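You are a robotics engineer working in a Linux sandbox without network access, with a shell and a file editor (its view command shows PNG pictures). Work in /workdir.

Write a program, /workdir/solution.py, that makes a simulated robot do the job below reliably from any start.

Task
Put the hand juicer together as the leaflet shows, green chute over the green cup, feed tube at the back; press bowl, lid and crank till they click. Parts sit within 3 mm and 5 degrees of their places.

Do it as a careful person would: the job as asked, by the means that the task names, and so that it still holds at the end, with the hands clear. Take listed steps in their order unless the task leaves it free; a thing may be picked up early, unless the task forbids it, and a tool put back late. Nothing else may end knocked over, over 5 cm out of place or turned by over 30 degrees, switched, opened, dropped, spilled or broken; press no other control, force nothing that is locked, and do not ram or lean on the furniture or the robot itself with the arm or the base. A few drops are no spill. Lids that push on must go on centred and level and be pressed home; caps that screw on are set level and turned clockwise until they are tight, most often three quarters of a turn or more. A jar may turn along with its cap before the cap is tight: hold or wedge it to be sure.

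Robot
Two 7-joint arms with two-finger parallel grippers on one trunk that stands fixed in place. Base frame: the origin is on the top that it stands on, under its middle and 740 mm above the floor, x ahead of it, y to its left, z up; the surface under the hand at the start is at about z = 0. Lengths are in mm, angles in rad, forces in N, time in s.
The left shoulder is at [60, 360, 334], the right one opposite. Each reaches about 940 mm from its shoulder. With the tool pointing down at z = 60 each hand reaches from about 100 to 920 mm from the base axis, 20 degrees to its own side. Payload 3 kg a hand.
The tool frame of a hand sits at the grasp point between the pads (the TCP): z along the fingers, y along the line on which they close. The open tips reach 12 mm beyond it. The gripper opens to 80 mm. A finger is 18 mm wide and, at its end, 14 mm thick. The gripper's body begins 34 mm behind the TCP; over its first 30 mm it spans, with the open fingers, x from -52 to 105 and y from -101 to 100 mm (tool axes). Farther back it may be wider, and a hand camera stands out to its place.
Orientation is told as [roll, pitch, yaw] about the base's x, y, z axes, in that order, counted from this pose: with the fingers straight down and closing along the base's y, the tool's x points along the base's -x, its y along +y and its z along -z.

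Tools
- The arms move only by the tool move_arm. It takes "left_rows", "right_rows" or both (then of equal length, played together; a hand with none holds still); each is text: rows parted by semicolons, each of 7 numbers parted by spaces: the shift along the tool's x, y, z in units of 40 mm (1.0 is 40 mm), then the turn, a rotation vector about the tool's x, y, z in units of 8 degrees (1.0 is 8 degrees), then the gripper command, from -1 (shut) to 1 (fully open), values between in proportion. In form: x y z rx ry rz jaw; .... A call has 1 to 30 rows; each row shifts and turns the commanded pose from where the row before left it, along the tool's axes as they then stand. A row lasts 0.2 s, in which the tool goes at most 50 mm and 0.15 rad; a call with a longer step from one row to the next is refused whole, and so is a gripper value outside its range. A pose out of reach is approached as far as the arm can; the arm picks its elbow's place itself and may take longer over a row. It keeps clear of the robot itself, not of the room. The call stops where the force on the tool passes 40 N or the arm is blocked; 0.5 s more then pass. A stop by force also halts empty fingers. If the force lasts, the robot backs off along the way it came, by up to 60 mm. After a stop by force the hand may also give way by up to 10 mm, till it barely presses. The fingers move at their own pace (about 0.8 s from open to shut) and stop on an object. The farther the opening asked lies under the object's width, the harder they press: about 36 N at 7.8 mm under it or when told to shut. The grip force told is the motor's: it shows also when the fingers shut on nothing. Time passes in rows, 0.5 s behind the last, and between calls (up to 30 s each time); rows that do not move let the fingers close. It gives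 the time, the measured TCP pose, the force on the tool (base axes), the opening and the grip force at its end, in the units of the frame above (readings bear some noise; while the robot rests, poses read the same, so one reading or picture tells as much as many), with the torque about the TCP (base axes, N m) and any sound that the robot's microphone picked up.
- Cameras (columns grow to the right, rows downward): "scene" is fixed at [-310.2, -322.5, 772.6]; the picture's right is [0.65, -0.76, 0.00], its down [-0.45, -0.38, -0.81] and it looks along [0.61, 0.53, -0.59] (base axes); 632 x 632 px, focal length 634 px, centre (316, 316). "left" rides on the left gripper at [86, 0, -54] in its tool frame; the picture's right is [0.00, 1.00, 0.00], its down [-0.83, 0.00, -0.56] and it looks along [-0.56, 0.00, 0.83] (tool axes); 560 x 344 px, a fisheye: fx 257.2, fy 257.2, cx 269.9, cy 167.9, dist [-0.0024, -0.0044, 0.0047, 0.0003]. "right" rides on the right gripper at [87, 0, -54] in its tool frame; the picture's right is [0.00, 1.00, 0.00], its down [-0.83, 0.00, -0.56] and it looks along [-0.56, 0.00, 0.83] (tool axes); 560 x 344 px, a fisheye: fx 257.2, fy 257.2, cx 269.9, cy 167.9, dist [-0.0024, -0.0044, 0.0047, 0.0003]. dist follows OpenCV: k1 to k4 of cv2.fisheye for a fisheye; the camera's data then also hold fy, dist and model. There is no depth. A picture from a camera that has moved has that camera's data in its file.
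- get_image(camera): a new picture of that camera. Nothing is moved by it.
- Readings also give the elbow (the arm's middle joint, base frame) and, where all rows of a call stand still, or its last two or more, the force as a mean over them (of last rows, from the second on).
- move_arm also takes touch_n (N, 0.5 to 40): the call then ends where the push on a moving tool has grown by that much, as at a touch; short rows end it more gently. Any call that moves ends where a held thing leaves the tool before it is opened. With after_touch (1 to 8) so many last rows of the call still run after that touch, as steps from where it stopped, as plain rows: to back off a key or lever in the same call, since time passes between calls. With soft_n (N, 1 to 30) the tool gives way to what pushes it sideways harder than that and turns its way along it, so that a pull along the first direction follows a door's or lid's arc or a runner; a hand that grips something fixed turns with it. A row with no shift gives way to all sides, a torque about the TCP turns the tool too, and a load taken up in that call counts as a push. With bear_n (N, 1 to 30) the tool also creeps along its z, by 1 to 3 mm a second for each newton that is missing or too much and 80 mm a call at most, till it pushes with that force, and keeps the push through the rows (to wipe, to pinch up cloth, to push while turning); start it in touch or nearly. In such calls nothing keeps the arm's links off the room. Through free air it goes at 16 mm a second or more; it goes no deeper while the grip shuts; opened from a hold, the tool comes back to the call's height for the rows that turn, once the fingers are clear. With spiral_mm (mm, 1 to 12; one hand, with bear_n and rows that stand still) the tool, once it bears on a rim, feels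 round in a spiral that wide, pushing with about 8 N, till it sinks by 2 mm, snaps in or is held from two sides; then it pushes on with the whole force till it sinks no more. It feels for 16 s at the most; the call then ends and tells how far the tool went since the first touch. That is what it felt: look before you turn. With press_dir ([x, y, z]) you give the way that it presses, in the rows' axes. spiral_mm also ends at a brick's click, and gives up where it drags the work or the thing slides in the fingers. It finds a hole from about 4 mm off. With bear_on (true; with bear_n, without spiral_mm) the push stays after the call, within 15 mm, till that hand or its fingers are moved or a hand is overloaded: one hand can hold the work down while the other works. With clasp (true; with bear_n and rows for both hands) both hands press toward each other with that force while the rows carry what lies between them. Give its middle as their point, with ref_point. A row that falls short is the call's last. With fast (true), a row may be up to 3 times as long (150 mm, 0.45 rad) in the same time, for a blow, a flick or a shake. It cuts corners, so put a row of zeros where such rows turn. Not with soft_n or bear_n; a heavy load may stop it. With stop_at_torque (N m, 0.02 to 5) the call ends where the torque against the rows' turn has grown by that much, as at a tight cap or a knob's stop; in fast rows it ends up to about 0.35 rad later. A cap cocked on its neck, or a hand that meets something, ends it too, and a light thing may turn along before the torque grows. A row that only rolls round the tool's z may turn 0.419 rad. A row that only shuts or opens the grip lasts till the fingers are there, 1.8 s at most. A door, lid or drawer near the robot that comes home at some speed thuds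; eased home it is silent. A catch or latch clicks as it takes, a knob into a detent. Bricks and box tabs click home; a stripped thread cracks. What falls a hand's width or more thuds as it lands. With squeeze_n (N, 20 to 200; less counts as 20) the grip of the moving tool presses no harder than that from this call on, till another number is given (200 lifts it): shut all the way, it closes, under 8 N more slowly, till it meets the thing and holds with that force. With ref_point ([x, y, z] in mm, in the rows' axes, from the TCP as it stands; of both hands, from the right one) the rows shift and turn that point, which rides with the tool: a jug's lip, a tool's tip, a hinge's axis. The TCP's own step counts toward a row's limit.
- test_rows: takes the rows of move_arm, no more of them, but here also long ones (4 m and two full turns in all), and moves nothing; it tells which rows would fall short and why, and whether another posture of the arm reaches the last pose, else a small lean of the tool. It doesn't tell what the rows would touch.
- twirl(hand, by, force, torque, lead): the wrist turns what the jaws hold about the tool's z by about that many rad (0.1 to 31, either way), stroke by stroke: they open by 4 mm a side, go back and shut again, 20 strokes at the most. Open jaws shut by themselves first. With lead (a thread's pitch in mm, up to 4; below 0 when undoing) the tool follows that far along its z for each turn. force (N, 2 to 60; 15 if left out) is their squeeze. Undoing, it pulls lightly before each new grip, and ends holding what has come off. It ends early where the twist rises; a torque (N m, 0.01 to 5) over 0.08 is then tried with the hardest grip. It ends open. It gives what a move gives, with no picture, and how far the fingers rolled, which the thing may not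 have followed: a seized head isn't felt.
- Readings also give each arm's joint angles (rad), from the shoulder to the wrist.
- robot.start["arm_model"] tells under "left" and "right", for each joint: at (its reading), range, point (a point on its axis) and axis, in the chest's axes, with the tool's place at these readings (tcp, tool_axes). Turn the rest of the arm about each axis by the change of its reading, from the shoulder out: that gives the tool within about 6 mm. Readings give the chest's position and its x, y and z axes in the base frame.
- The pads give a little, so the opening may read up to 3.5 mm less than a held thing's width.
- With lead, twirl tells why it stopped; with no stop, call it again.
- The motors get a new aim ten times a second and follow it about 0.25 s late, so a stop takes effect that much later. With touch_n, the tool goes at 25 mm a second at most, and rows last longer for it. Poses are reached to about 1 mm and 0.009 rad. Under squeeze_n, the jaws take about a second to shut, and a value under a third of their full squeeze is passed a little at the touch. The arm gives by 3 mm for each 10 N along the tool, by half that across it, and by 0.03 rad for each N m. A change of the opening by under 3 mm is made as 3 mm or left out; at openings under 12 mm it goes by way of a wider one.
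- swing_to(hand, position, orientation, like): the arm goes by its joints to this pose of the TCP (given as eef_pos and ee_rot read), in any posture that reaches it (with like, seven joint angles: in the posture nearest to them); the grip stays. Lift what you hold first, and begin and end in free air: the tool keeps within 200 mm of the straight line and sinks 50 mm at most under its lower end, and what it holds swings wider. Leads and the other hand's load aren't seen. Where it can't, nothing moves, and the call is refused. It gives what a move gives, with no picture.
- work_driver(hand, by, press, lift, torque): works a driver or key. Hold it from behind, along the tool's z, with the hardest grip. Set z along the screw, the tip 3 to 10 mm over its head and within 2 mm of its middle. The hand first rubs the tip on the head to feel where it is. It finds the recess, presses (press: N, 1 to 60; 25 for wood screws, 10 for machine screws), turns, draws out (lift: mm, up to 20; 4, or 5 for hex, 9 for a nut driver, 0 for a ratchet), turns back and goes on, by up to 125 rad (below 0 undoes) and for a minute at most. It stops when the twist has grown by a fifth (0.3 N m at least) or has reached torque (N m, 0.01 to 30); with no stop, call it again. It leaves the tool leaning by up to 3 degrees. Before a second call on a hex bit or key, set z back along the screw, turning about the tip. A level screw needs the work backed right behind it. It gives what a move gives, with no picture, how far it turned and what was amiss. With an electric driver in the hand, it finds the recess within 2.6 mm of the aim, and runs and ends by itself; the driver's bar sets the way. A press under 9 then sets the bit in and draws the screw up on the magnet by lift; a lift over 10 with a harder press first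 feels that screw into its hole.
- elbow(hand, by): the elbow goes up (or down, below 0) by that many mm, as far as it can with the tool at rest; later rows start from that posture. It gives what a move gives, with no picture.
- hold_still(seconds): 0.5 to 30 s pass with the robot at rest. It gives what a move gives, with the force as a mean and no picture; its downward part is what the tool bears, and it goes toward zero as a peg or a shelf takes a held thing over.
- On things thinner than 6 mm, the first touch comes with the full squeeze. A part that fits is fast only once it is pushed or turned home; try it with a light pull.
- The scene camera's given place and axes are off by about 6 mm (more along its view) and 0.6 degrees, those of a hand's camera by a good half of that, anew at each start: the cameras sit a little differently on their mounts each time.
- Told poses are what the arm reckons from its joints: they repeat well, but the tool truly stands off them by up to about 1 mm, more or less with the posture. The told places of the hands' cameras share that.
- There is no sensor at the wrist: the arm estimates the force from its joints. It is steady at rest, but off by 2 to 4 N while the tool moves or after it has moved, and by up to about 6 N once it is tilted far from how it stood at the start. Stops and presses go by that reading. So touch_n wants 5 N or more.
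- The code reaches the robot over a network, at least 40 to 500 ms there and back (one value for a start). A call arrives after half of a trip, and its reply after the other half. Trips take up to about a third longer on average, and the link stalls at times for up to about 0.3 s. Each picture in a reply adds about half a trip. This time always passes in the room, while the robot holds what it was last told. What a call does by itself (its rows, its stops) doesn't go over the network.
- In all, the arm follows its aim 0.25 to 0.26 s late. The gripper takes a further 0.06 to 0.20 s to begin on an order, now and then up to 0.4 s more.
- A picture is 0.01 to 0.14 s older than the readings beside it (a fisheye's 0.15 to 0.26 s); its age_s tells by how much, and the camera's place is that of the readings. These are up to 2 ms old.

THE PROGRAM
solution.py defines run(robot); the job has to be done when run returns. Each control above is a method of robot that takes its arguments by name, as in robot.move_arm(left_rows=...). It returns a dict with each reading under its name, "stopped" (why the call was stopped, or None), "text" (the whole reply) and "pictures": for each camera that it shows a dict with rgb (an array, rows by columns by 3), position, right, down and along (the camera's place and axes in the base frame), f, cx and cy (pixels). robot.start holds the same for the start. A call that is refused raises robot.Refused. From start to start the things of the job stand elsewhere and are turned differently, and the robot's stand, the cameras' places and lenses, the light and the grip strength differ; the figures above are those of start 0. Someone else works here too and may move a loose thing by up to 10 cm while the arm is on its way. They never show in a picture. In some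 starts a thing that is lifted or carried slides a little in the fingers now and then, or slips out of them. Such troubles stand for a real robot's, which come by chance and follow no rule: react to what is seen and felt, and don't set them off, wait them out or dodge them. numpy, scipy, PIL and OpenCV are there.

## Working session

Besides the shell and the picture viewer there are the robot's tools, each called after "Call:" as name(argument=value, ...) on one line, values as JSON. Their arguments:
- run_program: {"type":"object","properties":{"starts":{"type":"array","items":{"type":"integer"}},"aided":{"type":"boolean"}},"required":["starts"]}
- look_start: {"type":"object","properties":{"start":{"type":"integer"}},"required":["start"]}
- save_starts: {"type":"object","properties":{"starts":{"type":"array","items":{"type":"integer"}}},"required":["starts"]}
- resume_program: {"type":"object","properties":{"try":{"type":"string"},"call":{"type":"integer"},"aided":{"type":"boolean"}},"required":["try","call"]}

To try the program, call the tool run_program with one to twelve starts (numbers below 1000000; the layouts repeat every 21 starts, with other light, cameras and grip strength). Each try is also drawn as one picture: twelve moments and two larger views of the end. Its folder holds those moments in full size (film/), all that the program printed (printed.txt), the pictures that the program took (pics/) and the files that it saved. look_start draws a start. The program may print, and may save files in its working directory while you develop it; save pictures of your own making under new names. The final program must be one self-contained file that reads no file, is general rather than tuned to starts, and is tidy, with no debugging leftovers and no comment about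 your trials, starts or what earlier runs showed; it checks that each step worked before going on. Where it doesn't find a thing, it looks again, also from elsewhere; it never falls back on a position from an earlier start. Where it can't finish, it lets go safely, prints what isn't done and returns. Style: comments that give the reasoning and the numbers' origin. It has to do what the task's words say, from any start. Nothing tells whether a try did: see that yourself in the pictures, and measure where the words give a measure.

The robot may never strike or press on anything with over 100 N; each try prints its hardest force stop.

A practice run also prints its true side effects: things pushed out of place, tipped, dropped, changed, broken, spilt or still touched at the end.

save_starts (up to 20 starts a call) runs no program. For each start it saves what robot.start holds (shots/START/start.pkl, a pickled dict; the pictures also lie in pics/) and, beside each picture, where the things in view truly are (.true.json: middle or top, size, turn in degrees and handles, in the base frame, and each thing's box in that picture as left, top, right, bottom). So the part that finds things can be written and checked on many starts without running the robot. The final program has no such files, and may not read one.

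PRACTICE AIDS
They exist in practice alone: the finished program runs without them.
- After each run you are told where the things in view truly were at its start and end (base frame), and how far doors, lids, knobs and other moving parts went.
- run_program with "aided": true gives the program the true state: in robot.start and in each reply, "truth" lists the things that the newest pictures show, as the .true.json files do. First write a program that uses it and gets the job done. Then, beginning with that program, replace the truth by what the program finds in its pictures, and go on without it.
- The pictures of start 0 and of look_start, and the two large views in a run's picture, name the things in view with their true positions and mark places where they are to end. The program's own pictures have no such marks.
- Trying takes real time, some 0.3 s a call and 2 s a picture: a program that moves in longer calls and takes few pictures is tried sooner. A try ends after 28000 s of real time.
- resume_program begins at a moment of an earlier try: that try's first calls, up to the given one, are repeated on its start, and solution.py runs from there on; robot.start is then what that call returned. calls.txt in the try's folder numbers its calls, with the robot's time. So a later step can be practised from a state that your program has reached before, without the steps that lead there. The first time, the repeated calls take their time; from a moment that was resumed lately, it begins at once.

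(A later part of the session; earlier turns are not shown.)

```bash
cd /workdir; cat src/d_view.py src/e_find.py
```

```text
def finger_boxes(width):
    """Both fingers at an opening, in the tool's frame: pad and tip, slanted shank, and root."""
    spans = [((0, 14), (-6, 12)), ((6, 21), (-20, -6)), ((4, 26), (-36, -20))]
    return [Box("hand", (-9, 9), sorted(side * (width / 2 + np.array(ys))), zs)
            for side in (-1, 1) for ys, zs in spans]


# The corners of a black pad as its hand's camera sees them, counted from the pad's face.
PAD_CORNERS = [(-7.7, 0.3, -6.5), (-7.7, 7.75, -6.5), (9.9, 8.9, -5.8), (9.9, 8.85, 8.0), (9.9, 1.3, 8.0)]
# The gripper's body, which widens away from the fingers, the box on its back and the camera on its stalk.
BODY_BOXES = [Box("hand", (-20, 20), (-101, 101), (-55, -34)), Box("hand", (-31, 31), (-104, 104), (-105, -55)),
              Box("hand", (-54, -20), (-18, 18), (-88, -48)), Box("hand", (72, 106), (-14, 14), (-78, -42)),
              Box("hand", (25, 80), (-6, 6), (-90, -62))]


# ---------------------------------------------------------------------------------------------
# Pictures

# Brightness and two colour differences: clear plastic differs from the wood mostly in colour.
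OPPONENT = np.array([[1 / 3, 1 / 3, 1 / 3], [0.7, -0.7, 0], [0.45, 0.45, -0.9]], np.float32)
# Beyond this many px from the middle the fisheye's picture fades to black.
LENS_RADIUS = 268
# The slope (share of the brightness per px) at which an edge counts half; the grain gives a third of it.
HALF_EDGE = 0.02


def sample(image, pixels):
    """Bilinear samples of an image at pixel places of any shape."""
    flat = pixels.reshape(-1, 2).astype(np.float32)
    rows = np.resize(flat, (len(flat) // 1024 + 1, 1024, 2))
    values = cv2.remap(image, rows, None, cv2.INTER_LINEAR)
    return values.reshape(-1, *image.shape[2:])[:len(flat)].reshape(*pixels.shape[:-1], *image.shape[2:])


def disc(radius):
    return cv2.getStructuringElement(cv2.MORPH_ELLIPSE, (2 * radius + 1, 2 * radius + 1))


class Mount:
    """Where a hand's camera sits: as told, and the correction that its own pictures call for."""

    def __init__(self):
        self.readings = []
        self.fix = np.eye(4)
        # By how much the light and the camera shift all TONES.
        self.cast = np.zeros(3, np.float32)

    def learn(self, tool, camera):
        self.readings.append(inverse(tool) @ camera)
        mean = np.mean(self.readings, 0)
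        self.told = pose(mean[:3, 3], rotvec(mean))

    def calibrate(self, views):
        """Moves the camera till the finger pads lie where they show, in views with one opening.
        Returns whether the pads were found."""
        # The brightest of all pictures wipes out the room and leaves the black pads.
        merged = View({**views[0].picture, "rgb": np.max([view.rgb for view in views], 0)}, self, 0)
        merged.hand = []
        half = np.mean([view.width for view in views]) / 2
        pads = Wire(*[[(x, side * (half + y), z) for x, y, z in PAD_CORNERS] for side in (-1, 1)])
        fit = Fit([merged], pads, np.eye(4), [3, 3, 4, 0.004, 0.004, 0.005], self.told @ self.fix, carried=True)
        if fit.score > 0.55:
            self.fix = inverse(self.told) @ inverse(fit.frame) @ self.told @ self.fix
        return fit.score > 0.55


class View:
    """One picture of a hand's camera, with the geometry to look things up in it."""

    def __init__(self, picture, mount, width):
        self.picture, self.rgb = picture, picture["rgb"]
        self.mount, self.width = mount, width
        axes = np.array([picture["right"], picture["down"], picture["along"]]).T
        self.told = pose(picture["position"], Rotation.from_matrix(axes).as_rotvec())
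        self.focal, self.centre = float(picture["f"]), np.array([picture["cx"], picture["cy"]], np.float32)
        self.lens = [*map(float, picture["dist"][::-1]), 1.0]
        self.hand = finger_boxes(width) + BODY_BOXES[:2]
        # The shape and pose of what the hand holds, once they are known.
        self.load = []
        # 0 along the edges that are known to belong to other things than the one that is looked for.
        self.unclaimed = np.ones(self.rgb.shape[:2], np.float32)
        self.smooth = cv2.GaussianBlur(self.rgb.astype(np.float32), (0, 0), 0.7)

    @cached_property
    def slopes(self):
        """Slopes count relative to the brightness round about, so that edges in shadow count as much."""
        level = cv2.GaussianBlur(self.smooth.mean(2), (0, 0), 5)[..., None] + 40
        return [np.gradient(self.smooth @ OPPONENT.T, axis=axis) / level for axis in (1, 0)]

    @cached_property
    def grain(self):
        """The edges' directions as doubled angles, so that those of a texture cancel out. They are
        blurred over about 2 mm on the table, half the step of a search."""
        by_x, by_y = self.slopes
        doubled = np.dstack([(by_y ** 2 - by_x ** 2).sum(2), -2 * (by_x * by_y).sum(2)])
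        doubled /= (by_x ** 2 + by_y ** 2).sum(2, keepdims=True) + HALF_EDGE ** 2
        return cv2.GaussianBlur(doubled * self.unclaimed[..., None], (0, 0), 1.6 * self.focal / max(self.told[2, 3], 200))

    @cached_property
    def tones(self):
        # 8 is added since the grain would rule the colour of what is nearly black.
        red, green, blue = np.moveaxis(self.smooth + 8, 2, 0)
        return np.log(np.dstack([(red + green + blue) / 3, red / green, blue / green]))

    def share_of(self, colour):
        """The share of the picture that has one of the TONES."""
        middle, width = TONES[colour]
        return (length((self.tones - self.mount.cast - middle) / width) < 2).mean()

    def without(self, things):
        """The same view, but that nothing will be matched to the edges of some things."""
        rest, claimed = copy.copy(self), np.zeros_like(self.unclaimed)
        for shape, frame in things:
            columns, rows = np.rint(Trace(self, shape, frame, 1).pixels).astype(int).T
            claimed[rows, columns] = 1
        rest.unclaimed = 1 - cv2.dilate(claimed, disc(2))
        vars(rest).pop("grain", None)
        return rest

    @property
    def camera(self):
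        return self.told @ self.mount.fix

    @property
    def tool(self):
        """The tool's pose. The camera's told pose is free of the noise that the tool's reading bears."""
        return self.told @ inverse(self.mount.told)

    def project(self, points):
        into = inverse(self.camera).astype(np.float32)
        local = np.asarray(points, np.float32) @ into[:3, :3].T + into[:3, 3]
        off_axis = np.hypot(local[..., 0], local[..., 1]) + 1e-6
        angle = np.arctan2(off_axis, local[..., 2])
        bent = self.focal * angle * np.polyval(np.float32(self.lens), angle * angle)
        return self.centre + local[..., :2] * (bent / off_axis)[..., None]

    def rays(self, pixels):
        offset = (pixels - self.centre) / self.focal
        angle = bent = length(offset)
        for _ in range(3):
            angle = bent / np.polyval(self.lens, angle * angle)
        local = np.concatenate([unit(offset) * np.sin(angle)[..., None], np.cos(angle)[..., None]], -1)
        return local @ self.camera[:3, :3].T

    def frames(self, pixels, border=3):
        """Which pixel places lie in the lit part of the picture."""
        size = np.array(self.rgb.shape[1::-1])
        inside = ((pixels > border) & (pixels < size - 1 - border)).all(-1)
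        return inside & (length(pixels - size / 2) < LENS_RADIUS)

    def behind_hand(self, points, margin):
        into = inverse(self.tool)
        points, eye = apply(into, points), apply(into, self.camera[:3, 3])
        return sum((box.blocks(points, eye, -margin) for box in self.hand), np.zeros(len(points))) > 0

    def shows(self, points, others=()):
        """Which points are in the picture and hidden neither by the hand nor by the other things."""
        shown = self.frames(self.project(points)) & ~self.behind_hand(points, 1.5)
        eye = self.camera[:3, 3]
        for shape, frame in [*others, *self.load]:
            if shown.any():
                into = inverse(frame)
                local, local_eye = apply(into, points[shown]), apply(into, eye)
                if length(np.cross(unit(local - local_eye), shape.middle - local_eye)).min() < shape.reach:
                    shown[shown] = ~shape.hides(local, local_eye)
        return shown


# ---------------------------------------------------------------------------------------------
# Fitting shapes to pictures

# A shape's edges err together (light, rounded corners), so this many samples count as one measurement.
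SAMPLES_PER_MEASURE = 6


class Trace:
    """A shape's visible edges in one view, and how edge-like the picture is along each one's normal."""

    def __init__(self, view, shape, frame, reach, others=()):
        eye = view.camera[:3, 3]
        points, tangents, against = shape.outline(apply(inverse(frame), eye))
        points, tangents = apply(frame, points), tangents @ frame[:3, :3].T
        self.whole = len(points)
        shown = view.shows(points, others)
        self.points, tangents, self.against = points[shown], tangents[shown], against[shown]
        self.pixels = view.project(self.points)
        along = view.project(self.points + tangents) - self.pixels
        self.weights = np.minimum(length(along) * EDGE_STEP / 3, 1) * np.where(self.against, 1, 0.6)
        along = unit(along)
        self.normals = along[:, ::-1] * (1, -1)
        # px along the normal for each mm that a point moves in space
        across = unit(np.cross(self.points - eye, tangents))
        self.levers = across * ((view.project(self.points + across) - self.pixels) * self.normals).sum(1)[:, None]
        self.offsets = spread(-reach, reach, 0.5)
        places = self.pixels[:, None] + self.offsets[:, None] * self.normals[:, None]
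        by_x, by_y = (sample(slope, places) for slope in view.slopes)
        crossing, running = (length(by_x * way[:, None, :1] + by_y * way[:, None, 1:])
                             for way in (self.normals, along))
        self.slope = crossing
        self.strength = sample(view.unclaimed, places) * crossing ** 2 / (crossing ** 2 + 4 * running ** 2 + HALF_EDGE ** 2)

    def peaks(self):
        """Where along the normals the edges lie (px, between samples), and how strong they are."""
        before, here, after = self.slope[:, :-2], self.slope[:, 1:-1], self.slope[:, 2:]
        is_peak = (here > before) & (here >= after)
        between = 0.25 * (after - before) / np.where(is_peak, 2 * here - before - after, 1)
        return self.offsets[1:-1] + between * is_peak, self.strength[:, 1:-1] * is_peak

    def ridges(self, blur):
        """The peaks as a profile again, each spread over about blur px."""
        places, strengths = self.peaks()
        best = np.zeros_like(self.slope)
        span = int(4 * blur) + 1
        padded_places, padded = (np.pad(a, ((0, 0), (span + 1, span + 1))) for a in (places, strengths))
        for start in range(2 * span + 1):
            window = slice(start, start + best.shape[1])
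            bell = np.exp(-0.5 * ((padded_places[:, window] - self.offsets) / blur) ** 2)
            best = np.maximum(best, padded[:, window] * bell)
        return best

    def pull(self, moved, blur):
        """For edges moved by so many px: where the picture wants them, and how firmly (0 to 1)."""
        places, strengths = self.peaks()
        votes = strengths * np.exp(-0.5 * ((places - moved[:, None]) / blur) ** 2)
        total = votes.sum(1) + 1e-9
        return (votes * places).sum(1) / total, total / (total + 0.25)

    def by_motion(self, frame):
        """px for each mm and rad that the thing moves along and about the axes of frame."""
        arms = np.cross(self.points - frame[:3, 3], self.levers)
        return np.hstack([self.levers @ frame[:3, :3], arms @ frame[:3, :3]])

    def support(self):
        return (self.weights * self.ridges(0.9)[:, len(self.offsets) // 2]).sum()


def settle(traces, jacobians, errors, sigmas, blurs):
    """The step of the unknowns that brings the traced edges onto the pictures' edges, and its
    covariance. errors tells how far the unknowns already are from what is expected of them."""
    step = np.zeros(len(sigmas))
    for blur in blurs:
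        normal, right = np.diag(sigmas ** -2.0), -errors / sigmas ** 2
        for trace, jacobian in zip(traces, jacobians):
            wanted, firmness = trace.pull(jacobian @ step, blur)
            weighted = jacobian.T * (trace.weights * firmness / (SAMPLES_PER_MEASURE * 0.5 ** 2))
            normal += weighted @ jacobian
            right += weighted @ wanted
        step = np.linalg.solve(normal, right)
    return step, np.linalg.inv(normal)


def moved_by(frame, axes, step):
    """frame after a step (shift and turn) along and about the given axes."""
    return axes @ pose(step[:3], step[3:]) @ inverse(axes) @ frame


class Fit:
    """The pose of a shape that suits some views best, near an expected pose.

    sigmas are the doubts about that pose along and about the given axes (by default its own).
    With carried, the poses are in the tool's frame. score is the share of the visible edges that the
    pictures bear out, last_score the same for the last picture alone, and shown the share of the edges
    that the best view has sight of."""

    def __init__(self, views, shape, frame, sigmas, axes=None, others=(), carried=False):
        sigmas = np.array(sigmas, float)
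        axes = frame if axes is None else axes
        bases = [view.tool if carried else np.eye(4) for view in views]

        def trace_all(step, reach):
            placed = moved_by(frame, axes, step)
            pivot = shifted(axes, axes[:3, :3] @ step[:3])
            traces = [Trace(view, shape, base @ placed, reach, others) for view, base in zip(views, bases)]
            return traces, [trace.by_motion(base @ pivot) for trace, base in zip(traces, bases)]

        step = self.search(trace_all, sigmas)
        for blurs in ((1.5, 1.2, 1.0, 1.0), (1.0, 0.8, 0.7, 0.7)):
            more, self.covariance = settle(*trace_all(step, 4), step, sigmas, blurs)
            step = step + more
        traces = trace_all(step, 3)[0]
        self.step, self.frame = step, moved_by(frame, axes, step)
        self.shown = max(len(trace.points) / max(trace.whole, 1) for trace in traces)
        supports, weights = np.transpose([(trace.support(), trace.weights.sum()) for trace in traces])
        self.score, self.last_score = supports.sum() / max(weights.sum(), 20), supports[-1] / max(weights[-1], 20)

    @staticmethod
    def search(trace_all, sigmas):
        """The best of many random steps, drawn ever closer round the best ones so far. Plain descent
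        would catch on the wrong edge of a thin wall."""
        traces, jacobians = trace_all(np.zeros(6), 1)
        jacobian = np.vstack(jacobians)
        if not len(jacobian):
            return np.zeros(6)
        reach = np.clip(np.ceil(2.5 * np.percentile(length(jacobian * sigmas), 80)), 4, 40)
        traces = trace_all(np.zeros(6), reach)[0]
        weights = np.concatenate([trace.weights for trace in traces])
        some = slice(None, None, len(weights) // 400 + 1)
        ridges = np.vstack([trace.ridges(1.1) for trace in traces])[some] * weights[some, None]
        ridges[:, [0, -1]] = 0
        random = np.random.default_rng(0)
        best = np.zeros((1, 6))
        for scale in (1.3, 0.5, 0.25, 0.12, 0.06):
            steps = np.vstack([best, random.choice(best, 1200) + random.normal(size=(1200, 6)) * sigmas * scale])
            columns = np.clip(np.rint(2 * (steps @ jacobian[some].T + reach)), 0, ridges.shape[1] - 1).astype(int)
            scores = ridges[np.arange(len(ridges)), columns].sum(1) / weights[some].sum()
            best = steps[np.argsort(0.002 * ((steps / sigmas) ** 2).sum(1) - scores)[:12]]
        return best[0]


# ---------------------------------------------------------------------------------------------
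# Finding things

# These look much the same upside down.
TURNABLE = ("clear cup", "green cup", "sieve", "cage", "strainer", "pusher")


def average(views, shape, frames, judge, mind_hand=True):
    """For many poses of a shape: the mean of judge's verdicts over the views that show it, the near
    ones counting most. Where no view shows it well, the mean fades to nothing."""
    middles = apply(frames, [shape.middle])[:, 0]
    totals, weights = np.zeros(len(frames)), np.full(len(frames), 0.15)
    for view in views:
        eye = view.camera[:3, 3]
        nearness = np.minimum(400 / length(middles - eye), 1) ** 3
        shown = np.flatnonzero((nearness > 0.25) & view.frames(view.project(middles), 10))
        if mind_hand:
            shown = shown[~view.behind_hand(middles[shown], 2)]
        for batch in np.array_split(shown, len(shown) // 2000 + 1):
            if len(batch):
                turns, places = np.float32(frames[batch, :3, :3]), np.float32(frames[batch, None, :3, 3])
                eyes = np.float32((eye - places) @ turns)[:, 0]
                totals[batch] += nearness[batch] * judge(view, shape, turns.transpose(0, 2, 1), places, eyes)
        weights[shown] += nearness[shown]
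    return totals / weights


def by_colour(view, shape, turns, places, eyes):
    """The share of the shape's near side that has its colour in the picture."""
    points, normals = np.float32(shape.skin[shape.swatches]), np.float32(shape.normals[shape.swatches])
    middle, width = np.float32([TONES[colour] for colour in shape.colours[shape.swatches]]).transpose(1, 0, 2)
    tones = sample(view.tones, view.project(points @ turns + places)) - view.mount.cast
    facing = np.maximum(unit(eyes) @ normals.T, 0) + 0.01
    return (facing * np.exp(-0.25 * length((tones - middle) / width) ** 2)).sum(1) / facing.sum(1)


def by_edges(view, shape, turns, places, eyes):
    """How well the picture's edges run along the shape's outline."""
    points, tangents, weights = shape.sketch(eyes)
    points = points @ turns + places
    pixels = view.project(points)
    x, y = np.moveaxis(view.project(points + tangents @ turns) - pixels, 2, 0)
    grain = sample(view.grain, pixels)
    along = (grain[..., 0] * (x * x - y * y) + grain[..., 1] * 2 * x * y) / (x * x + y * y + 1e-6)
    return (weights * along).sum(1) / weights.sum(1)


def likeness(views, shape, frames):
    return average(views, shape, frames, by_edges) * average(views, shape, frames, by_colour)


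def distinct(places, scores, count, apart):
    """The indices of the best places among many, such that they lie well apart."""
    order, chosen = np.argsort(-scores), []
    while len(order) and len(chosen) < count:
        chosen.append(order[0])
        order = order[length(places[order] - places[order[0]]) > apart]
    return chosen


def settled(shape, frame):
    """The nearby pose in which a thing lies on a level top, and on the table if it is close to that. None
    if there is no such pose."""
    if (floor := shape.floor_near(-frame[2, :3], 0.25)) is None:
        return None
    frame = about(apply(frame, shape.middle), [np.cross(UP, frame[:3, :3] @ floor)])[0] @ frame
    lowest = apply(frame, shape.points)[:, 2].min()
    return shifted(frame, -lowest * UP * (lowest < 6))


def flipped(shape, frame):
    return frame @ about(shape.middle, [(np.pi, 0, 0)])[0]


@cache
def rests(name, tumbled):
    """The ways in which a thing may rest with its core's middle over the origin, but for turns about
    the core's axis."""
    shape, core = SHAPES[name], CORES.get(name, SHAPES[name])
    # Each is a tilt and that middle's height. The ring and the washer lie on pads of the draining board,
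    # and the crank may stand on its peg there, or lean on the board, or lie with its knob on it.
    stances = [(0, core.middle[2]), *{"ring": [(0, 20)], "washer": [(0, 20)],
                                      "crank": [(0, 32), (0, 58), (np.pi / 2, 23)]}.get(name, ())]
    for normal in shape.floors[0] if tumbled and name not in ("ring", "washer") else ():
        floor = shape.floor_near(normal, 0.5)
        tilt, height = np.arccos(-floor[2]), (shape.points @ floor).max() - core.middle @ floor
        if floor @ normal > 0.999 and all(abs(tilt - other) > 0.25 or abs(height - level) > 6 for other, level in stances):
            stances.append((tilt, height))
    return np.array([yawed(yaw, height * UP) @ pose(turn=(tilt, 0, 0)) @ pose(-core.middle) for tilt, height in stances
                     for yaw in (spread(0, 2 * np.pi, 0.53)[1:] if np.sin(tilt) > 0.1 else [0])])


def restings(name, place):
    """Poses in which a thing may be put down at a place."""
    shape = SHAPES[name]
    # The crank lies on either side, or stands on its hub and the end of its arm.
    turns = [(np.pi / 2, 0, 0), (-np.pi / 2, 0, 0), (0, 0.3, 0)] if name == "crank" else [(0, 0, 0)]
    frames = [settled(shape, pose(turn=turn)) for turn in turns]
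    return [yawed(yaw, place) @ shifted(frame, -apply(frame, shape.middle) * (1, 1, 0))
            for frame in frames for yaw in (spread(0, 2 * np.pi, np.pi / 4)[1:] if name in CORES else [0])]


def refined(views, name, frames, may_lean):
    """The likeliest pose of a thing near any of the given ones, by random steps from the best so far."""
    shape, core = SHAPES[name], CORES.get(name, SHAPES[name])
    doubts = [2, 2, 3, 0.12, 0.12, 0.12] if may_lean else [1.5, 1.5, 0, 0, 0, 0.08]
    random = np.random.default_rng(0)
    for scale in (1, 1, 0.6, 0.3, 0):
        sunk = apply(frames, shape.points[::8])[..., 2].min(1) < -6
        frames = frames[np.argsort(sunk - likeness(views, shape, frames))[:40]]
        steps, starts = random.normal(size=(600, 6)) * doubts * scale, random.choice(frames, 600)
        middles = apply(starts, [core.middle])[:, 0]
        frames = np.vstack([frames, poses(middles + steps[:, :3], steps[:, 3:]) @ shifted(starts, -middles)])
    return frames[0]


def candidates(views, name, places, tumbled=False, weigh=lambda points: 1, count=6):
    """The likeliest poses of a thing that rests at one of the places. weigh tells how likely these are."""
    shape, core, ways = SHAPES[name], CORES.get(name, SHAPES[name]), rests(name, tumbled)
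    frames, scores = np.tile(np.eye(4), (len(places), 1, 1)), np.zeros(len(places))
    for way in ways:
        # The colour is cheap to judge, so it thins out the places first.
        tried = shifted(np.tile(way, (len(places), 1, 1)), places)
        colours = average(views, core, tried, by_colour) * weigh(places)
        some = np.argsort(-colours)[:min((colours > 0.2).sum(), 100000 // len(ways))]
        news = colours[some] * average(views, core, tried[some], by_edges)
        better = some[news > scores[some]]
        frames[better], scores[some] = tried[better], np.maximum(news, scores[some])
    chosen = distinct(places, scores, min(count, np.count_nonzero(scores)), 15)
    if core is shape and not tumbled:
        return list(frames[chosen])
    spins = about(core.middle, spread(0, 2 * np.pi, 0.07 if name in CORES else 7)[1:, None] * UP)
    ways = (ways[:, None] @ spins).reshape(-1, 4, 4)
    return [refined(views, name, shifted(ways, places[index]), may_lean) for index in chosen for may_lean in {False, tumbled}]


def showing(views, shape, frame, count):
    """The nearest views among those that show a thing."""
    middle = apply(frame, [shape.middle])
    views = [view for view in views if view.shows(middle)[0]]
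    return sorted(views, key=lambda view: length(view.camera[:3, 3] - middle[0]))[:count]


def sighting(views, name, frame, doubt=2.0, others=(), tumbled=False):
    """A resting thing fitted near a pose (doubt: how near, in mm), with merit telling how surely it is that."""
    shape = SHAPES[name]

    def fit_near(frame, tilt):
        # A round thing's turn about its own axis can't be told.
        turn = 0.05 if name in CORES or abs(frame[2, 2]) < 0.99 else 1e-4
        rise = 0.7 if tilt < 0.01 and apply(frame, shape.points)[:, 2].min() < 6 else 2.5
        return Fit(views, shape, frame, [doubt, doubt, rise, tilt, tilt, turn], pose(apply(frame, shape.middle)), others)

    def best_near(frame):
        fit = free = fit_near(frame, 0.06 if tumbled else 0.004)
        # A picture from above hardly shows a slope, so the thing is taken to lie flat if that suits as well.
        for rest in (settled(shape, near) for near in (frame, free.frame) if tumbled):
            if rest is not None and (flat := fit_near(rest, 0.004)).score > fit.score - 0.05 * (fit is free):
                fit = flat
        return fit

    fit = best_near(frame)
    if tumbled and name in TURNABLE and (other := best_near(flipped(shape, fit.frame))).score > fit.score + 0.02:
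        fit = other
    # A few edges of a thing that is mostly hidden fit almost anywhere.
    colour = average(views, shape, fit.frame[None], by_colour, mind_hand=False)[0]
    fit.merit = fit.score * min(fit.shown / 0.7, 1) * colour
    return fit
```

```bash
cd /workdir; cat devjob.py ed.py tmp/pj.py tmp/au.py; cat tmp/st.py; cat sm.py
```

```text
"""dev wrapper: logs, saves views and state"""
import sys,pickle,time,os,traceback
sys.path.insert(0,'/workdir')
import lib
from lib import *
from data import NAMES
LOG=open('log.txt','a')
def log(*a): print(*a,file=LOG,flush=True)
f1=lambda a,n=1: ' '.join('%.*f'%(n,x) for x in np.ravel(a))
class Spy:
    def __init__(s,robot,n=0): s.r=robot; s.n=n; s.start=robot.start; s.Refused=robot.Refused; s.truth={NAMES.get(t['name'],t['name']):t for t in robot.start.get('truth') or []}; s.pics=0; s.swings=0; s.clock=0
    def __getattr__(s,k):
        if k.startswith('__'): raise AttributeError(k)
        def call(**kw):
            s.n+=1
            try: r=getattr(s.r,k)(**kw)
            except s.Refused as e:
                log('      REFUSED #%d'%s.n,k,f1(kw.get('position',[]),0),str(e)[:100]); raise
            s.clock=r.get('clock',s.clock)
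            for t in r.get('truth') or []: s.truth[NAMES.get(t['name'],t['name'])]=t
            if k=='move_arm':
                h='left' if 'left_rows' in kw else 'right'; o={a:b for a,b in kw.items() if not a.endswith('rows') and a!='press_dir'}
                if o or r['stopped'] or 'heard' in r or any('leant' in a or 'of reach' in a for a in r): log('      #%d t%.0f'%(s.n,s.clock),h[0],o,'pos',f1(r[h+'_eef_pos']),'F',f1(r[h+'_ft_force']),'w %.1f'%r[h+'_width'],(r['stopped'] or '').replace('the force on the tool changed by as much as was asked','TOUCH').split('; the comm')[0][:150],r.get('heard',''),[a for a in r if 'reach' in a or 'leant' in a or 'spiral' in a or 'sank' in a])
            if k=='swing_to':
                h=kw['hand']; q=np.array(r[h+'_joint angles']); dq=np.abs(q-kw['like']).max(); s.swings+=1
                if r['stopped'] or dq>0.35 or 'heard' in r: log('      #%d t%.0f swing'%(s.n,s.clock),h[0],f1(kw['position'],0),'dq %.2f'%dq,'w %.1f'%r[h+'_width'],(r['stopped'] or '')[:120],r.get('heard',''),'swung')
            if k=='test_rows' and any('fall short' in a for a in r): log('      #%d test:'%s.n,r['text'][:200].replace('\n',' / '))
            return r
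        return call
def true_frame(spy,n):
    t=spy.truth.get(n)
    if not t: return None
    s=SHAPES[n]; f=yawed(np.radians(t['yaw']),t['centre'])
    return shifted(f,-f[:3,:3]@(s.middle if n in('bowl','crank') else s.middle*(0,0,1)))
def err(spy,n,frame):
    T=true_frame(spy,n)
    if T is None: return ''
    if n=='crank' or tilt_of(frame)>0.3: return 'err '+f1(apply(frame,SHAPES[n].middle)-spy.truth[n]['centre'])
    return 'err '+f1((frame-T)[:3,3])+(' y%.1f'%np.degrees(wrap(yaw_of(frame)-yaw_of(T))) if n in CORES else '')
SPY=[None]; JOB=[None]; VIEWS=[]; LAST=[0,0]; DROP={}; KNOCK={}
_look=Arm.look
def look(arm):
    v=_look(arm); k=len(VIEWS); v.id=k; VIEWS.append(1)
    pickle.dump(dict(picture={a:b for a,b in v.picture.items()},width=v.width,side=arm.side,fix=arm.mount.fix,cast=arm.mount.cast,told=arm.mount.told,things=dict(JOB[0].things),truth=dict(SPY[0].truth)),open('v%03d.pkl'%k,'wb'))
    return v
Arm.look=look
_Fit=Fit.__init__
def fit_init(s,views,shape,frame,sigmas,axes=None,others=(),carried=False):
    _Fit(s,views,shape,frame,sigmas,axes,others,carried)
    who=sys._getframe(1).f_code.co_name
    if who in('<listcomp>','<genexpr>'): who=sys._getframe(2).f_code.co_name
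    if who not in('sighting','fit_near') or sys._getframe(2).f_code.co_name=='locate_juicer' or sys._getframe(3).f_code.co_name=='locate_juicer': log('    fit',who,[getattr(v,'id','') for v in views],'score %.2f shown %.2f'%(s.score,s.shown),'step',f1(s.step[:3]),'/',f1(np.degrees(s.step[3:])))
Fit.__init__=fit_init
_sight=lib.sighting
def sight(views,name,frame,*a,**k):
    f=_sight(views,name,frame,*a,**k); LAST[1]=f.score if f.merit>LAST[0] else LAST[1]; LAST[0]=max(LAST[0],f.merit)
    who=sys._getframe(1).f_code.co_name
    if len(views)<4 and who not in('find','<listcomp>') and (who!='mind_neighbours' or f.merit<0.2): log('    sight',sys._getframe(1).f_code.co_name,name,[v.id for v in views],'merit %.2f score %.2f'%(f.merit,f.score),'at',f1(f.frame[:3,3]),'step',f1(f.step[:3]),err(SPY[0],name,f.frame))
    return f
lib.sighting=sight
class DevJob(Job):
    def save(s,tag):
        spy=SPY[0]
        for a in s.arms: a.robot=None
        R=s.arms[0].readings; R.pop('pictures',None)
        pl=s.room.places; s.room.places=None; s.held=None
        pickle.dump((s,spy.n,spy.truth),open('state_%s.pkl'%tag.replace(' ','_'),'wb')); s.room.places=pl
        for a in s.arms: a.robot=spy
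    def begin(s):
        super().begin()
        for n in SHAPES: log('  found',n,f1(s.things[n][:3,3],0),err(SPY[0],n,s.things[n]))
    def clear_the_way(s):
        log('== clear call %d t%.0f real %.0f'%(SPY[0].n,SPY[0].clock,time.time()-T0)); s.save('clear%d'%SPY[0].n); return super().clear_the_way()
    def find(s,name,views,places,*a):
        t=time.time(); LAST[0]=0; r=super().find(name,views,places,*a)
        if len(views)<16 or len(VIEWS)>18: log('  refind',name,[v.id for v in views][-2:],r,*([f1(s.things[name][:3,3],0),'tilt %.1f'%tilt_of(s.things[name]),err(SPY[0],name,s.things[name]),'m%.2f/%.2f'%tuple(LAST)] if r else []),'%.0fs'%(time.time()-t))
        LAST[0]=0
        return r
    def put(s,last):
        if DROP.get(last.name) and last.spot.is_seat:
            a=last.arm; turn,h=DROP[last.name].pop(0); log('  DROPPING',last.name)
            a.move(shifted(a.aim,h*UP)); a.move(a.aim@pose(turn=turn)); a.grip(80); a.play([[0]*6]*5); a.grip(0)
            raise Setback('dropped on purpose')
        return super().put(last)
    def advance(s,name,*a):
        if name in KNOCK and name not in s.seated: s.knock(*KNOCK.pop(name))
        if name not in s.seated:
            log('== %s call %d t%.0f real %.0f'%(name,SPY[0].n,SPY[0].clock,time.time()-T0)); s.save(name+'' if not os.path.exists('state_%s.pkl'%name.replace(' ','_')) else name+str(SPY[0].n))
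        return super().advance(name,*a)
    def knock(s,name,dist,z):
        """pushes a seated part sideways with shut fingers"""
        log('  KNOCKING',name); S=s.things['stand']; best=None
        for a in s.arms:
            for sgn in (1,-1):
                for yaw in (0,np.pi):
                    x=SEATS[name][0]*1.12; T=[S@tool_at((x,sgn*y,z),yaw+(0 if x>0 else np.pi),p) for p in [-0.8 if yaw else 0.8] for y in (55,41-dist)]
                    c=effort(s.room,s.room.widened(s.room.heights()),a,np.array(T[:1]),0)[0]
                    if best is None or c<best[0]: best=(c,a,T)
        c,a,T=best; log('   knock cost',c)
        if c<np.inf: s.use(a); a.opening=0; s.travel(a,T[0]); a.move(T[1],step=10); a.move(T[0]); a.move(shifted(a.aim,100*UP))
    def inspect(s):
        log('== inspect call %d t%.0f real %.0f'%(SPY[0].n,SPY[0].clock,time.time()-T0)); s.save('inspect%d'%SPY[0].n); return super().inspect()
    def plan(s,*a,**k):
        t=time.time(); c=super().plan(*a,**k)
        if c:
            n=c.first.name; g=GRIPS[n]+FALLEN_GRIPS.get(n,[])
            log('  plan',n,c.first.arm.side,'grip',(str(g.index(c.first.grip))+'relay'*bool(c.passed)) if c.first.grip in g else 'press','cost %.1f'%c.cost,'lean',f1([tilt_of(h.tool@FINGERS_DOWN) for h in (c.first,c.last)],2),'to',f1(c.last.spot.frame[:3,3],0))
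        else: log('  no plan')
        return c
    def in_hand(s):
        v=super().in_hand(); log('    held',err(SPY[0],s.hold.name,v.tool@s.held),'stand',err(SPY[0],'stand',s.things['stand'])); return v
    def unpeg(s,before):
        log('  unpeg tilt %.3f blue %.3f'%(np.arcsin(s.things['crank'][2,0]),before.share_of('blue'))); return super().unpeg(before)
    def sits(s,name,*a,**k):
        try:
            r=super().sits(name,*a,**k)
            if not r: log('  !! NOT SITTING')
            return r
        finally:
            A,B=true_frame(SPY[0],'stand'),true_frame(SPY[0],name)
            if A is not None and B is not None: m=inverse(A@pose(SEATS[name]))@B; log('    TRUE miss',f1(m[:3,3]),'y%.1f'%np.degrees(yaw_of(m)) if name in CORES else '','stand',err(SPY[0],'stand',s.things['stand']))
_si=Setback.__init__
def si(s,*a): Exception.__init__(s,*a); log('  !!',*a)
Setback.__init__=si
T0=time.time()
def patch(job):
    for k in ('lost','trusted'): job.__dict__.setdefault(k,set())
    for a in job.arms: a.__dict__.setdefault('clicked',False)
    job.__dict__.setdefault('refuted',[]); job.__dict__.setdefault('headroom',12.0)
    job.__dict__.setdefault('tumbled',{'crank'}); job.__dict__.setdefault('hold',None); job.__dict__.setdefault('shaken',False); job.__dict__.setdefault('cleared',False); job.__dict__.setdefault('strayed',np.eye(4))
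    for a in job.arms: a.mount.__dict__.setdefault('cast',np.zeros(3,np.float32))
    job.room.__dict__.setdefault('mats',np.zeros(Room.SIZE,bool))
def run(robot,state=None,clear=False,drop=None,knock=None):
    DROP.update(drop or {}); KNOCK.update(knock or {})
    spy=SPY[0]=Spy(robot)
    if state:
        job,spy.n,truth=pickle.load(open(state,'rb')); spy.truth={**truth,**spy.truth}; JOB[0]=job
        job.room.places=Room([]).places
        for a in job.arms:
            a.robot=spy; a.readings.update(robot.start); a.aim=a.tool; a.snags=getattr(a,'snags',[])
        job.begin=lambda:None
        if 'state_clear' not in state or 'clear_cup' in state and not clear: job.cleared=True
        patch(job)
        if isinstance(job.seated,list): job.seated={n:pose(SEATS[n]) for n in job.seated}
        DevJob.save=lambda s,t:None
    else: job=JOB[0]=DevJob(spy)
    lib.Job=lambda robot:job
    try: lib.run(spy)
    except Exception: log(traceback.format_exc()); print(traceback.format_exc()[-600:])
    log('end t%.0f real %.0f swings %d'%(spy.clock,time.time()-T0,spy.swings))
def sub(f,a,b):
    f='/workdir/'+f; t=open(f).read(); assert t.count(a)==1,(f,a,t.count(a)); open(f,'w').write(t.replace(a,b))
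def cut(f,a,b,new=''):
    f='/workdir/'+f; t=open(f).read(); assert t.count(a)==1,(f,a,t.count(a)); i=t.index(a); j=t.index(b,i) if b else len(t); open(f,'w').write(t[:i]+new+t[j:])
"""paper run: plans the whole job from a state without a robot"""
from au import *
class Paper(Job):
    out=None
    def within_reach(s,h): s.busy=h.arm; return True
    def recover(s): s.lost.clear()
    def confirm(s,*a): pass
    def check_stand(s,v): pass
    def inspect(s): s.shaken=False
    def take(s,h): s.hold=h; s.held=inverse(h.local); s.out.append('[stand]')
    def let_go(s): s.things['stand']=s.goal; s.hold=None
    def plan(s,a,b):
        c=super().plan(a,b)
        if c and a.name=='stand': s.goal=b.frame; s.out.append('SHIFT %s %.2f'%(f1((b.frame-a.frame)[:2,3],0),wrap(yaw_of(b.frame)-yaw_of(a.frame))))
        return c
    def carry_out(s,c):
        n=c.first.name; s.things[n]=c.last.spot.frame
        if not c.last.spot.is_seat: s.out.append('(%s>%s %.1f)'%(n,f1(c.last.spot.frame[:2,3],0),c.cost))
        elif c.cost>4 or c.passed: s.out.append('%s %.1f%s'%(n[:5],c.cost,'R'*bool(c.passed)))
    def sits(s,n,*a): s.seated[n]=pose(SEATS[n]); return True
    def look_at(s,*a): return []
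def paper(job):
    job.__class__=Paper; job.out=[]; job.cleared=False
    for a in job.arms: a.look=lambda:None; a.move=lambda *a,**k:True
    lib.PATIENCE=4; lib.print=lambda *a:job.out.append('!'+a[0][16:])
    try: job.work()
    except Setback as e: job.out.append('FAILED')
    return ' '.join(job.out)
def one(r):
    job,truth=first(r); t=time.time(); o=paper(job)
    return '%2d %s %.0fs '%(int(r.split(':')[1])%21,r,time.time()-t)+o
if __name__=='__main__':
    from multiprocessing import Pool
    cv2.setNumThreads(1)
    with Pool(2) as p:
        for l in p.imap(one,sys.argv[1:] or RUNS): print(l,flush=True)
from st import *
import glob,ov
RUNS='31:105 30:85 31:107 30:87 31:109 30:89 31:111 27:49 31:113 31:114 26:52 27:53 27:54 29:76 27:56 27:57 27:58 27:59 27:61 29:83'.split()
def first(r):
    f=sorted([f for f in glob.glob(ov.rundir(r)+'/state_clear*.pkl') if 'cup' not in f],key=lambda f:int(f.split('state_clear')[1][:-4] or 0))[0]
    return state(r,f.split('state_')[1][:-4])
def one(r):
    job,truth=first(r); t=time.time(); out=[]
    for n in SEATS:
        a=job.spot(n,job.things[n]).cost; b=job.seat_spot(n).cost
        out.append('%s %.1f/%.1f'%(n[:3],a,b) if max(a,b)>2.5 else '')
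    return '%2d %s %.0fs '%(int(r.split(':')[1])%21,r,time.time()-t)+' '.join(filter(None,out))
if __name__=='__main__':
    from multiprocessing import Pool
    cv2.setNumThreads(1)
    with Pool(2) as p:
        for l in p.imap(one,sys.argv[1:] or RUNS): print(l,flush=True)
import sys,os; sys.path.insert(0,'/workdir')
os.chdir('/workdir/tmp')
from devjob import *
def state(r,tag):
    import ov
    job,n,truth=pickle.load(open(ov.rundir(r)+'/state_%s.pkl'%tag,'rb')); job.room.places=Room([]).places
    patch(job); return job,truth
def showmap(job,fn='/workdir/tmp/o.png',k=1.3):
    h=job.room.heights(); im=cv2.applyColorMap(np.uint8(np.clip(h*1.0+ (h>0)*40,0,255)),cv2.COLORMAP_JET); im[h==0]=(60,60,60); im[(h==0)&job.room.bare]=(130,130,130)
    im=cv2.resize(im[::-1,::-1],None,fx=k,fy=k,interpolation=cv2.INTER_NEAREST); cv2.imwrite(fn,im)
"""sm.py run... : compact summary of log.txt"""
import sys,re,glob
for d in [d for r in sys.argv[1:] for d in sorted(glob.glob('/workdir/runs/%03d_start%s'%(int(r.split(':')[0]),(r+':*').split(':')[1])))]:
    out=[]; cur=d[14:]+':'; hand=[]
    for l in open(d+'/log.txt'):
        l=l.strip(); w=l.split()
        if not l: continue
        if l.startswith('=='): out.append(cur); m=re.match(r'== (.*) call (\d+)',l); cur='%s#%s'%(m[1][:7],m[2])
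        elif l.startswith('found'):
            e=[abs(float(x)) for x in l.split('err')[1].split()[:2]] if 'err' in l else [0]
            if max(e)>4: cur+=' '+l
        elif l.startswith('plan'):
            m=re.match(r'plan (.*) (left|right) grip (\w+) cost (\S+) lean (\S+) (\S+) to (.*)',l)
            if m[3]!='press': cur+=' %s%s%s %.1f/%.1f'%('' if cur.startswith(m[1][:7]) else '['+m[1]+' to '+m[7]+']',m[2][0].upper(),m[3].strip('0'),float(m[5]),float(m[6]))
        elif l.startswith('sight'):
            m=float(l.split('merit')[1].split()[0])
            if m<0.36: cur+=' m%s%.2f(v%s)'%(w[2][:4] if 'neigh' in l else '',m,re.search(r'(\d+)\]',l)[1])
        elif l.startswith('fit in_hand'):
            hand.append((float(w[4]),l.split('step')[1].strip(),w[2]))
        elif l.startswith('held'):
            b=max(hand); e=[float(x) for x in w[2:5]] if len(w)>5 and w[1]=='err' else [0]
            if b[0]>hand[0][0]+0.08: cur+=' SLID%s(%.2f>%.2f #%d)'%(b[2],hand[0][0],b[0],hand.index(b))
            elif hand[0][0]<0.5: cur+=' hand%s%.2f'%(hand[0][2],hand[0][0])
            if max(map(abs,e))>3.5: cur+=' HERR%s'%e
            hand=[]
        elif l.startswith('fit'):
            s=float(l.split('score')[1].split()[0])
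            tag=' %s%s'%(w[1][:4],w[2])
            if (s<0.5 or (w[1]=='calibrate' and s<0.8)) and tag not in cur: cur+=tag+'%.2f'%s
        elif l.startswith('TRUE'):
            v=[float(x.lstrip('y')) for x in l.split('stand')[0].split()[2:]]
            if max(map(abs,v[:2]))>1.6 or (len(v)>3 and abs(v[3])>1.5): cur+=' MISS%s'%v
        elif l.startswith('!!'): cur+=' !!'+l[3:]
        elif l.startswith('#'):
            if 'test:' in l: cur+=' t'
            elif 'spiral' in l: cur+=' spiral'+w[0]
            elif 'snap' in l: cur+=' snap'
            elif 'TOUCH' not in l and ('stopped' in l or not l.endswith('  []')): cur+=' <%s %s>'%(w[0],l.split(' w ')[1][:140])
        elif l.startswith('held'): pass
        elif l.startswith('refind'): cur+=' {'+l+'}'
        else: cur+=' {'+l[:110]+'}'
    t=' | '.join(out+[cur]); t=re.sub(r'( t){4,}',lambda m:' t*%d'%(len(m[0])//2),t); t=re.sub(r'( \{no plan\}){3,}',lambda m:' np*%d'%(len(m[0])//10),t)
    t=t.replace('(the readings are from after the stop)','').replace('the force on the tool passed its limit at','FORCE').replace('it found no way there; nothing moved','').replace(' approached as far as the arm can','')
    print(t)
```

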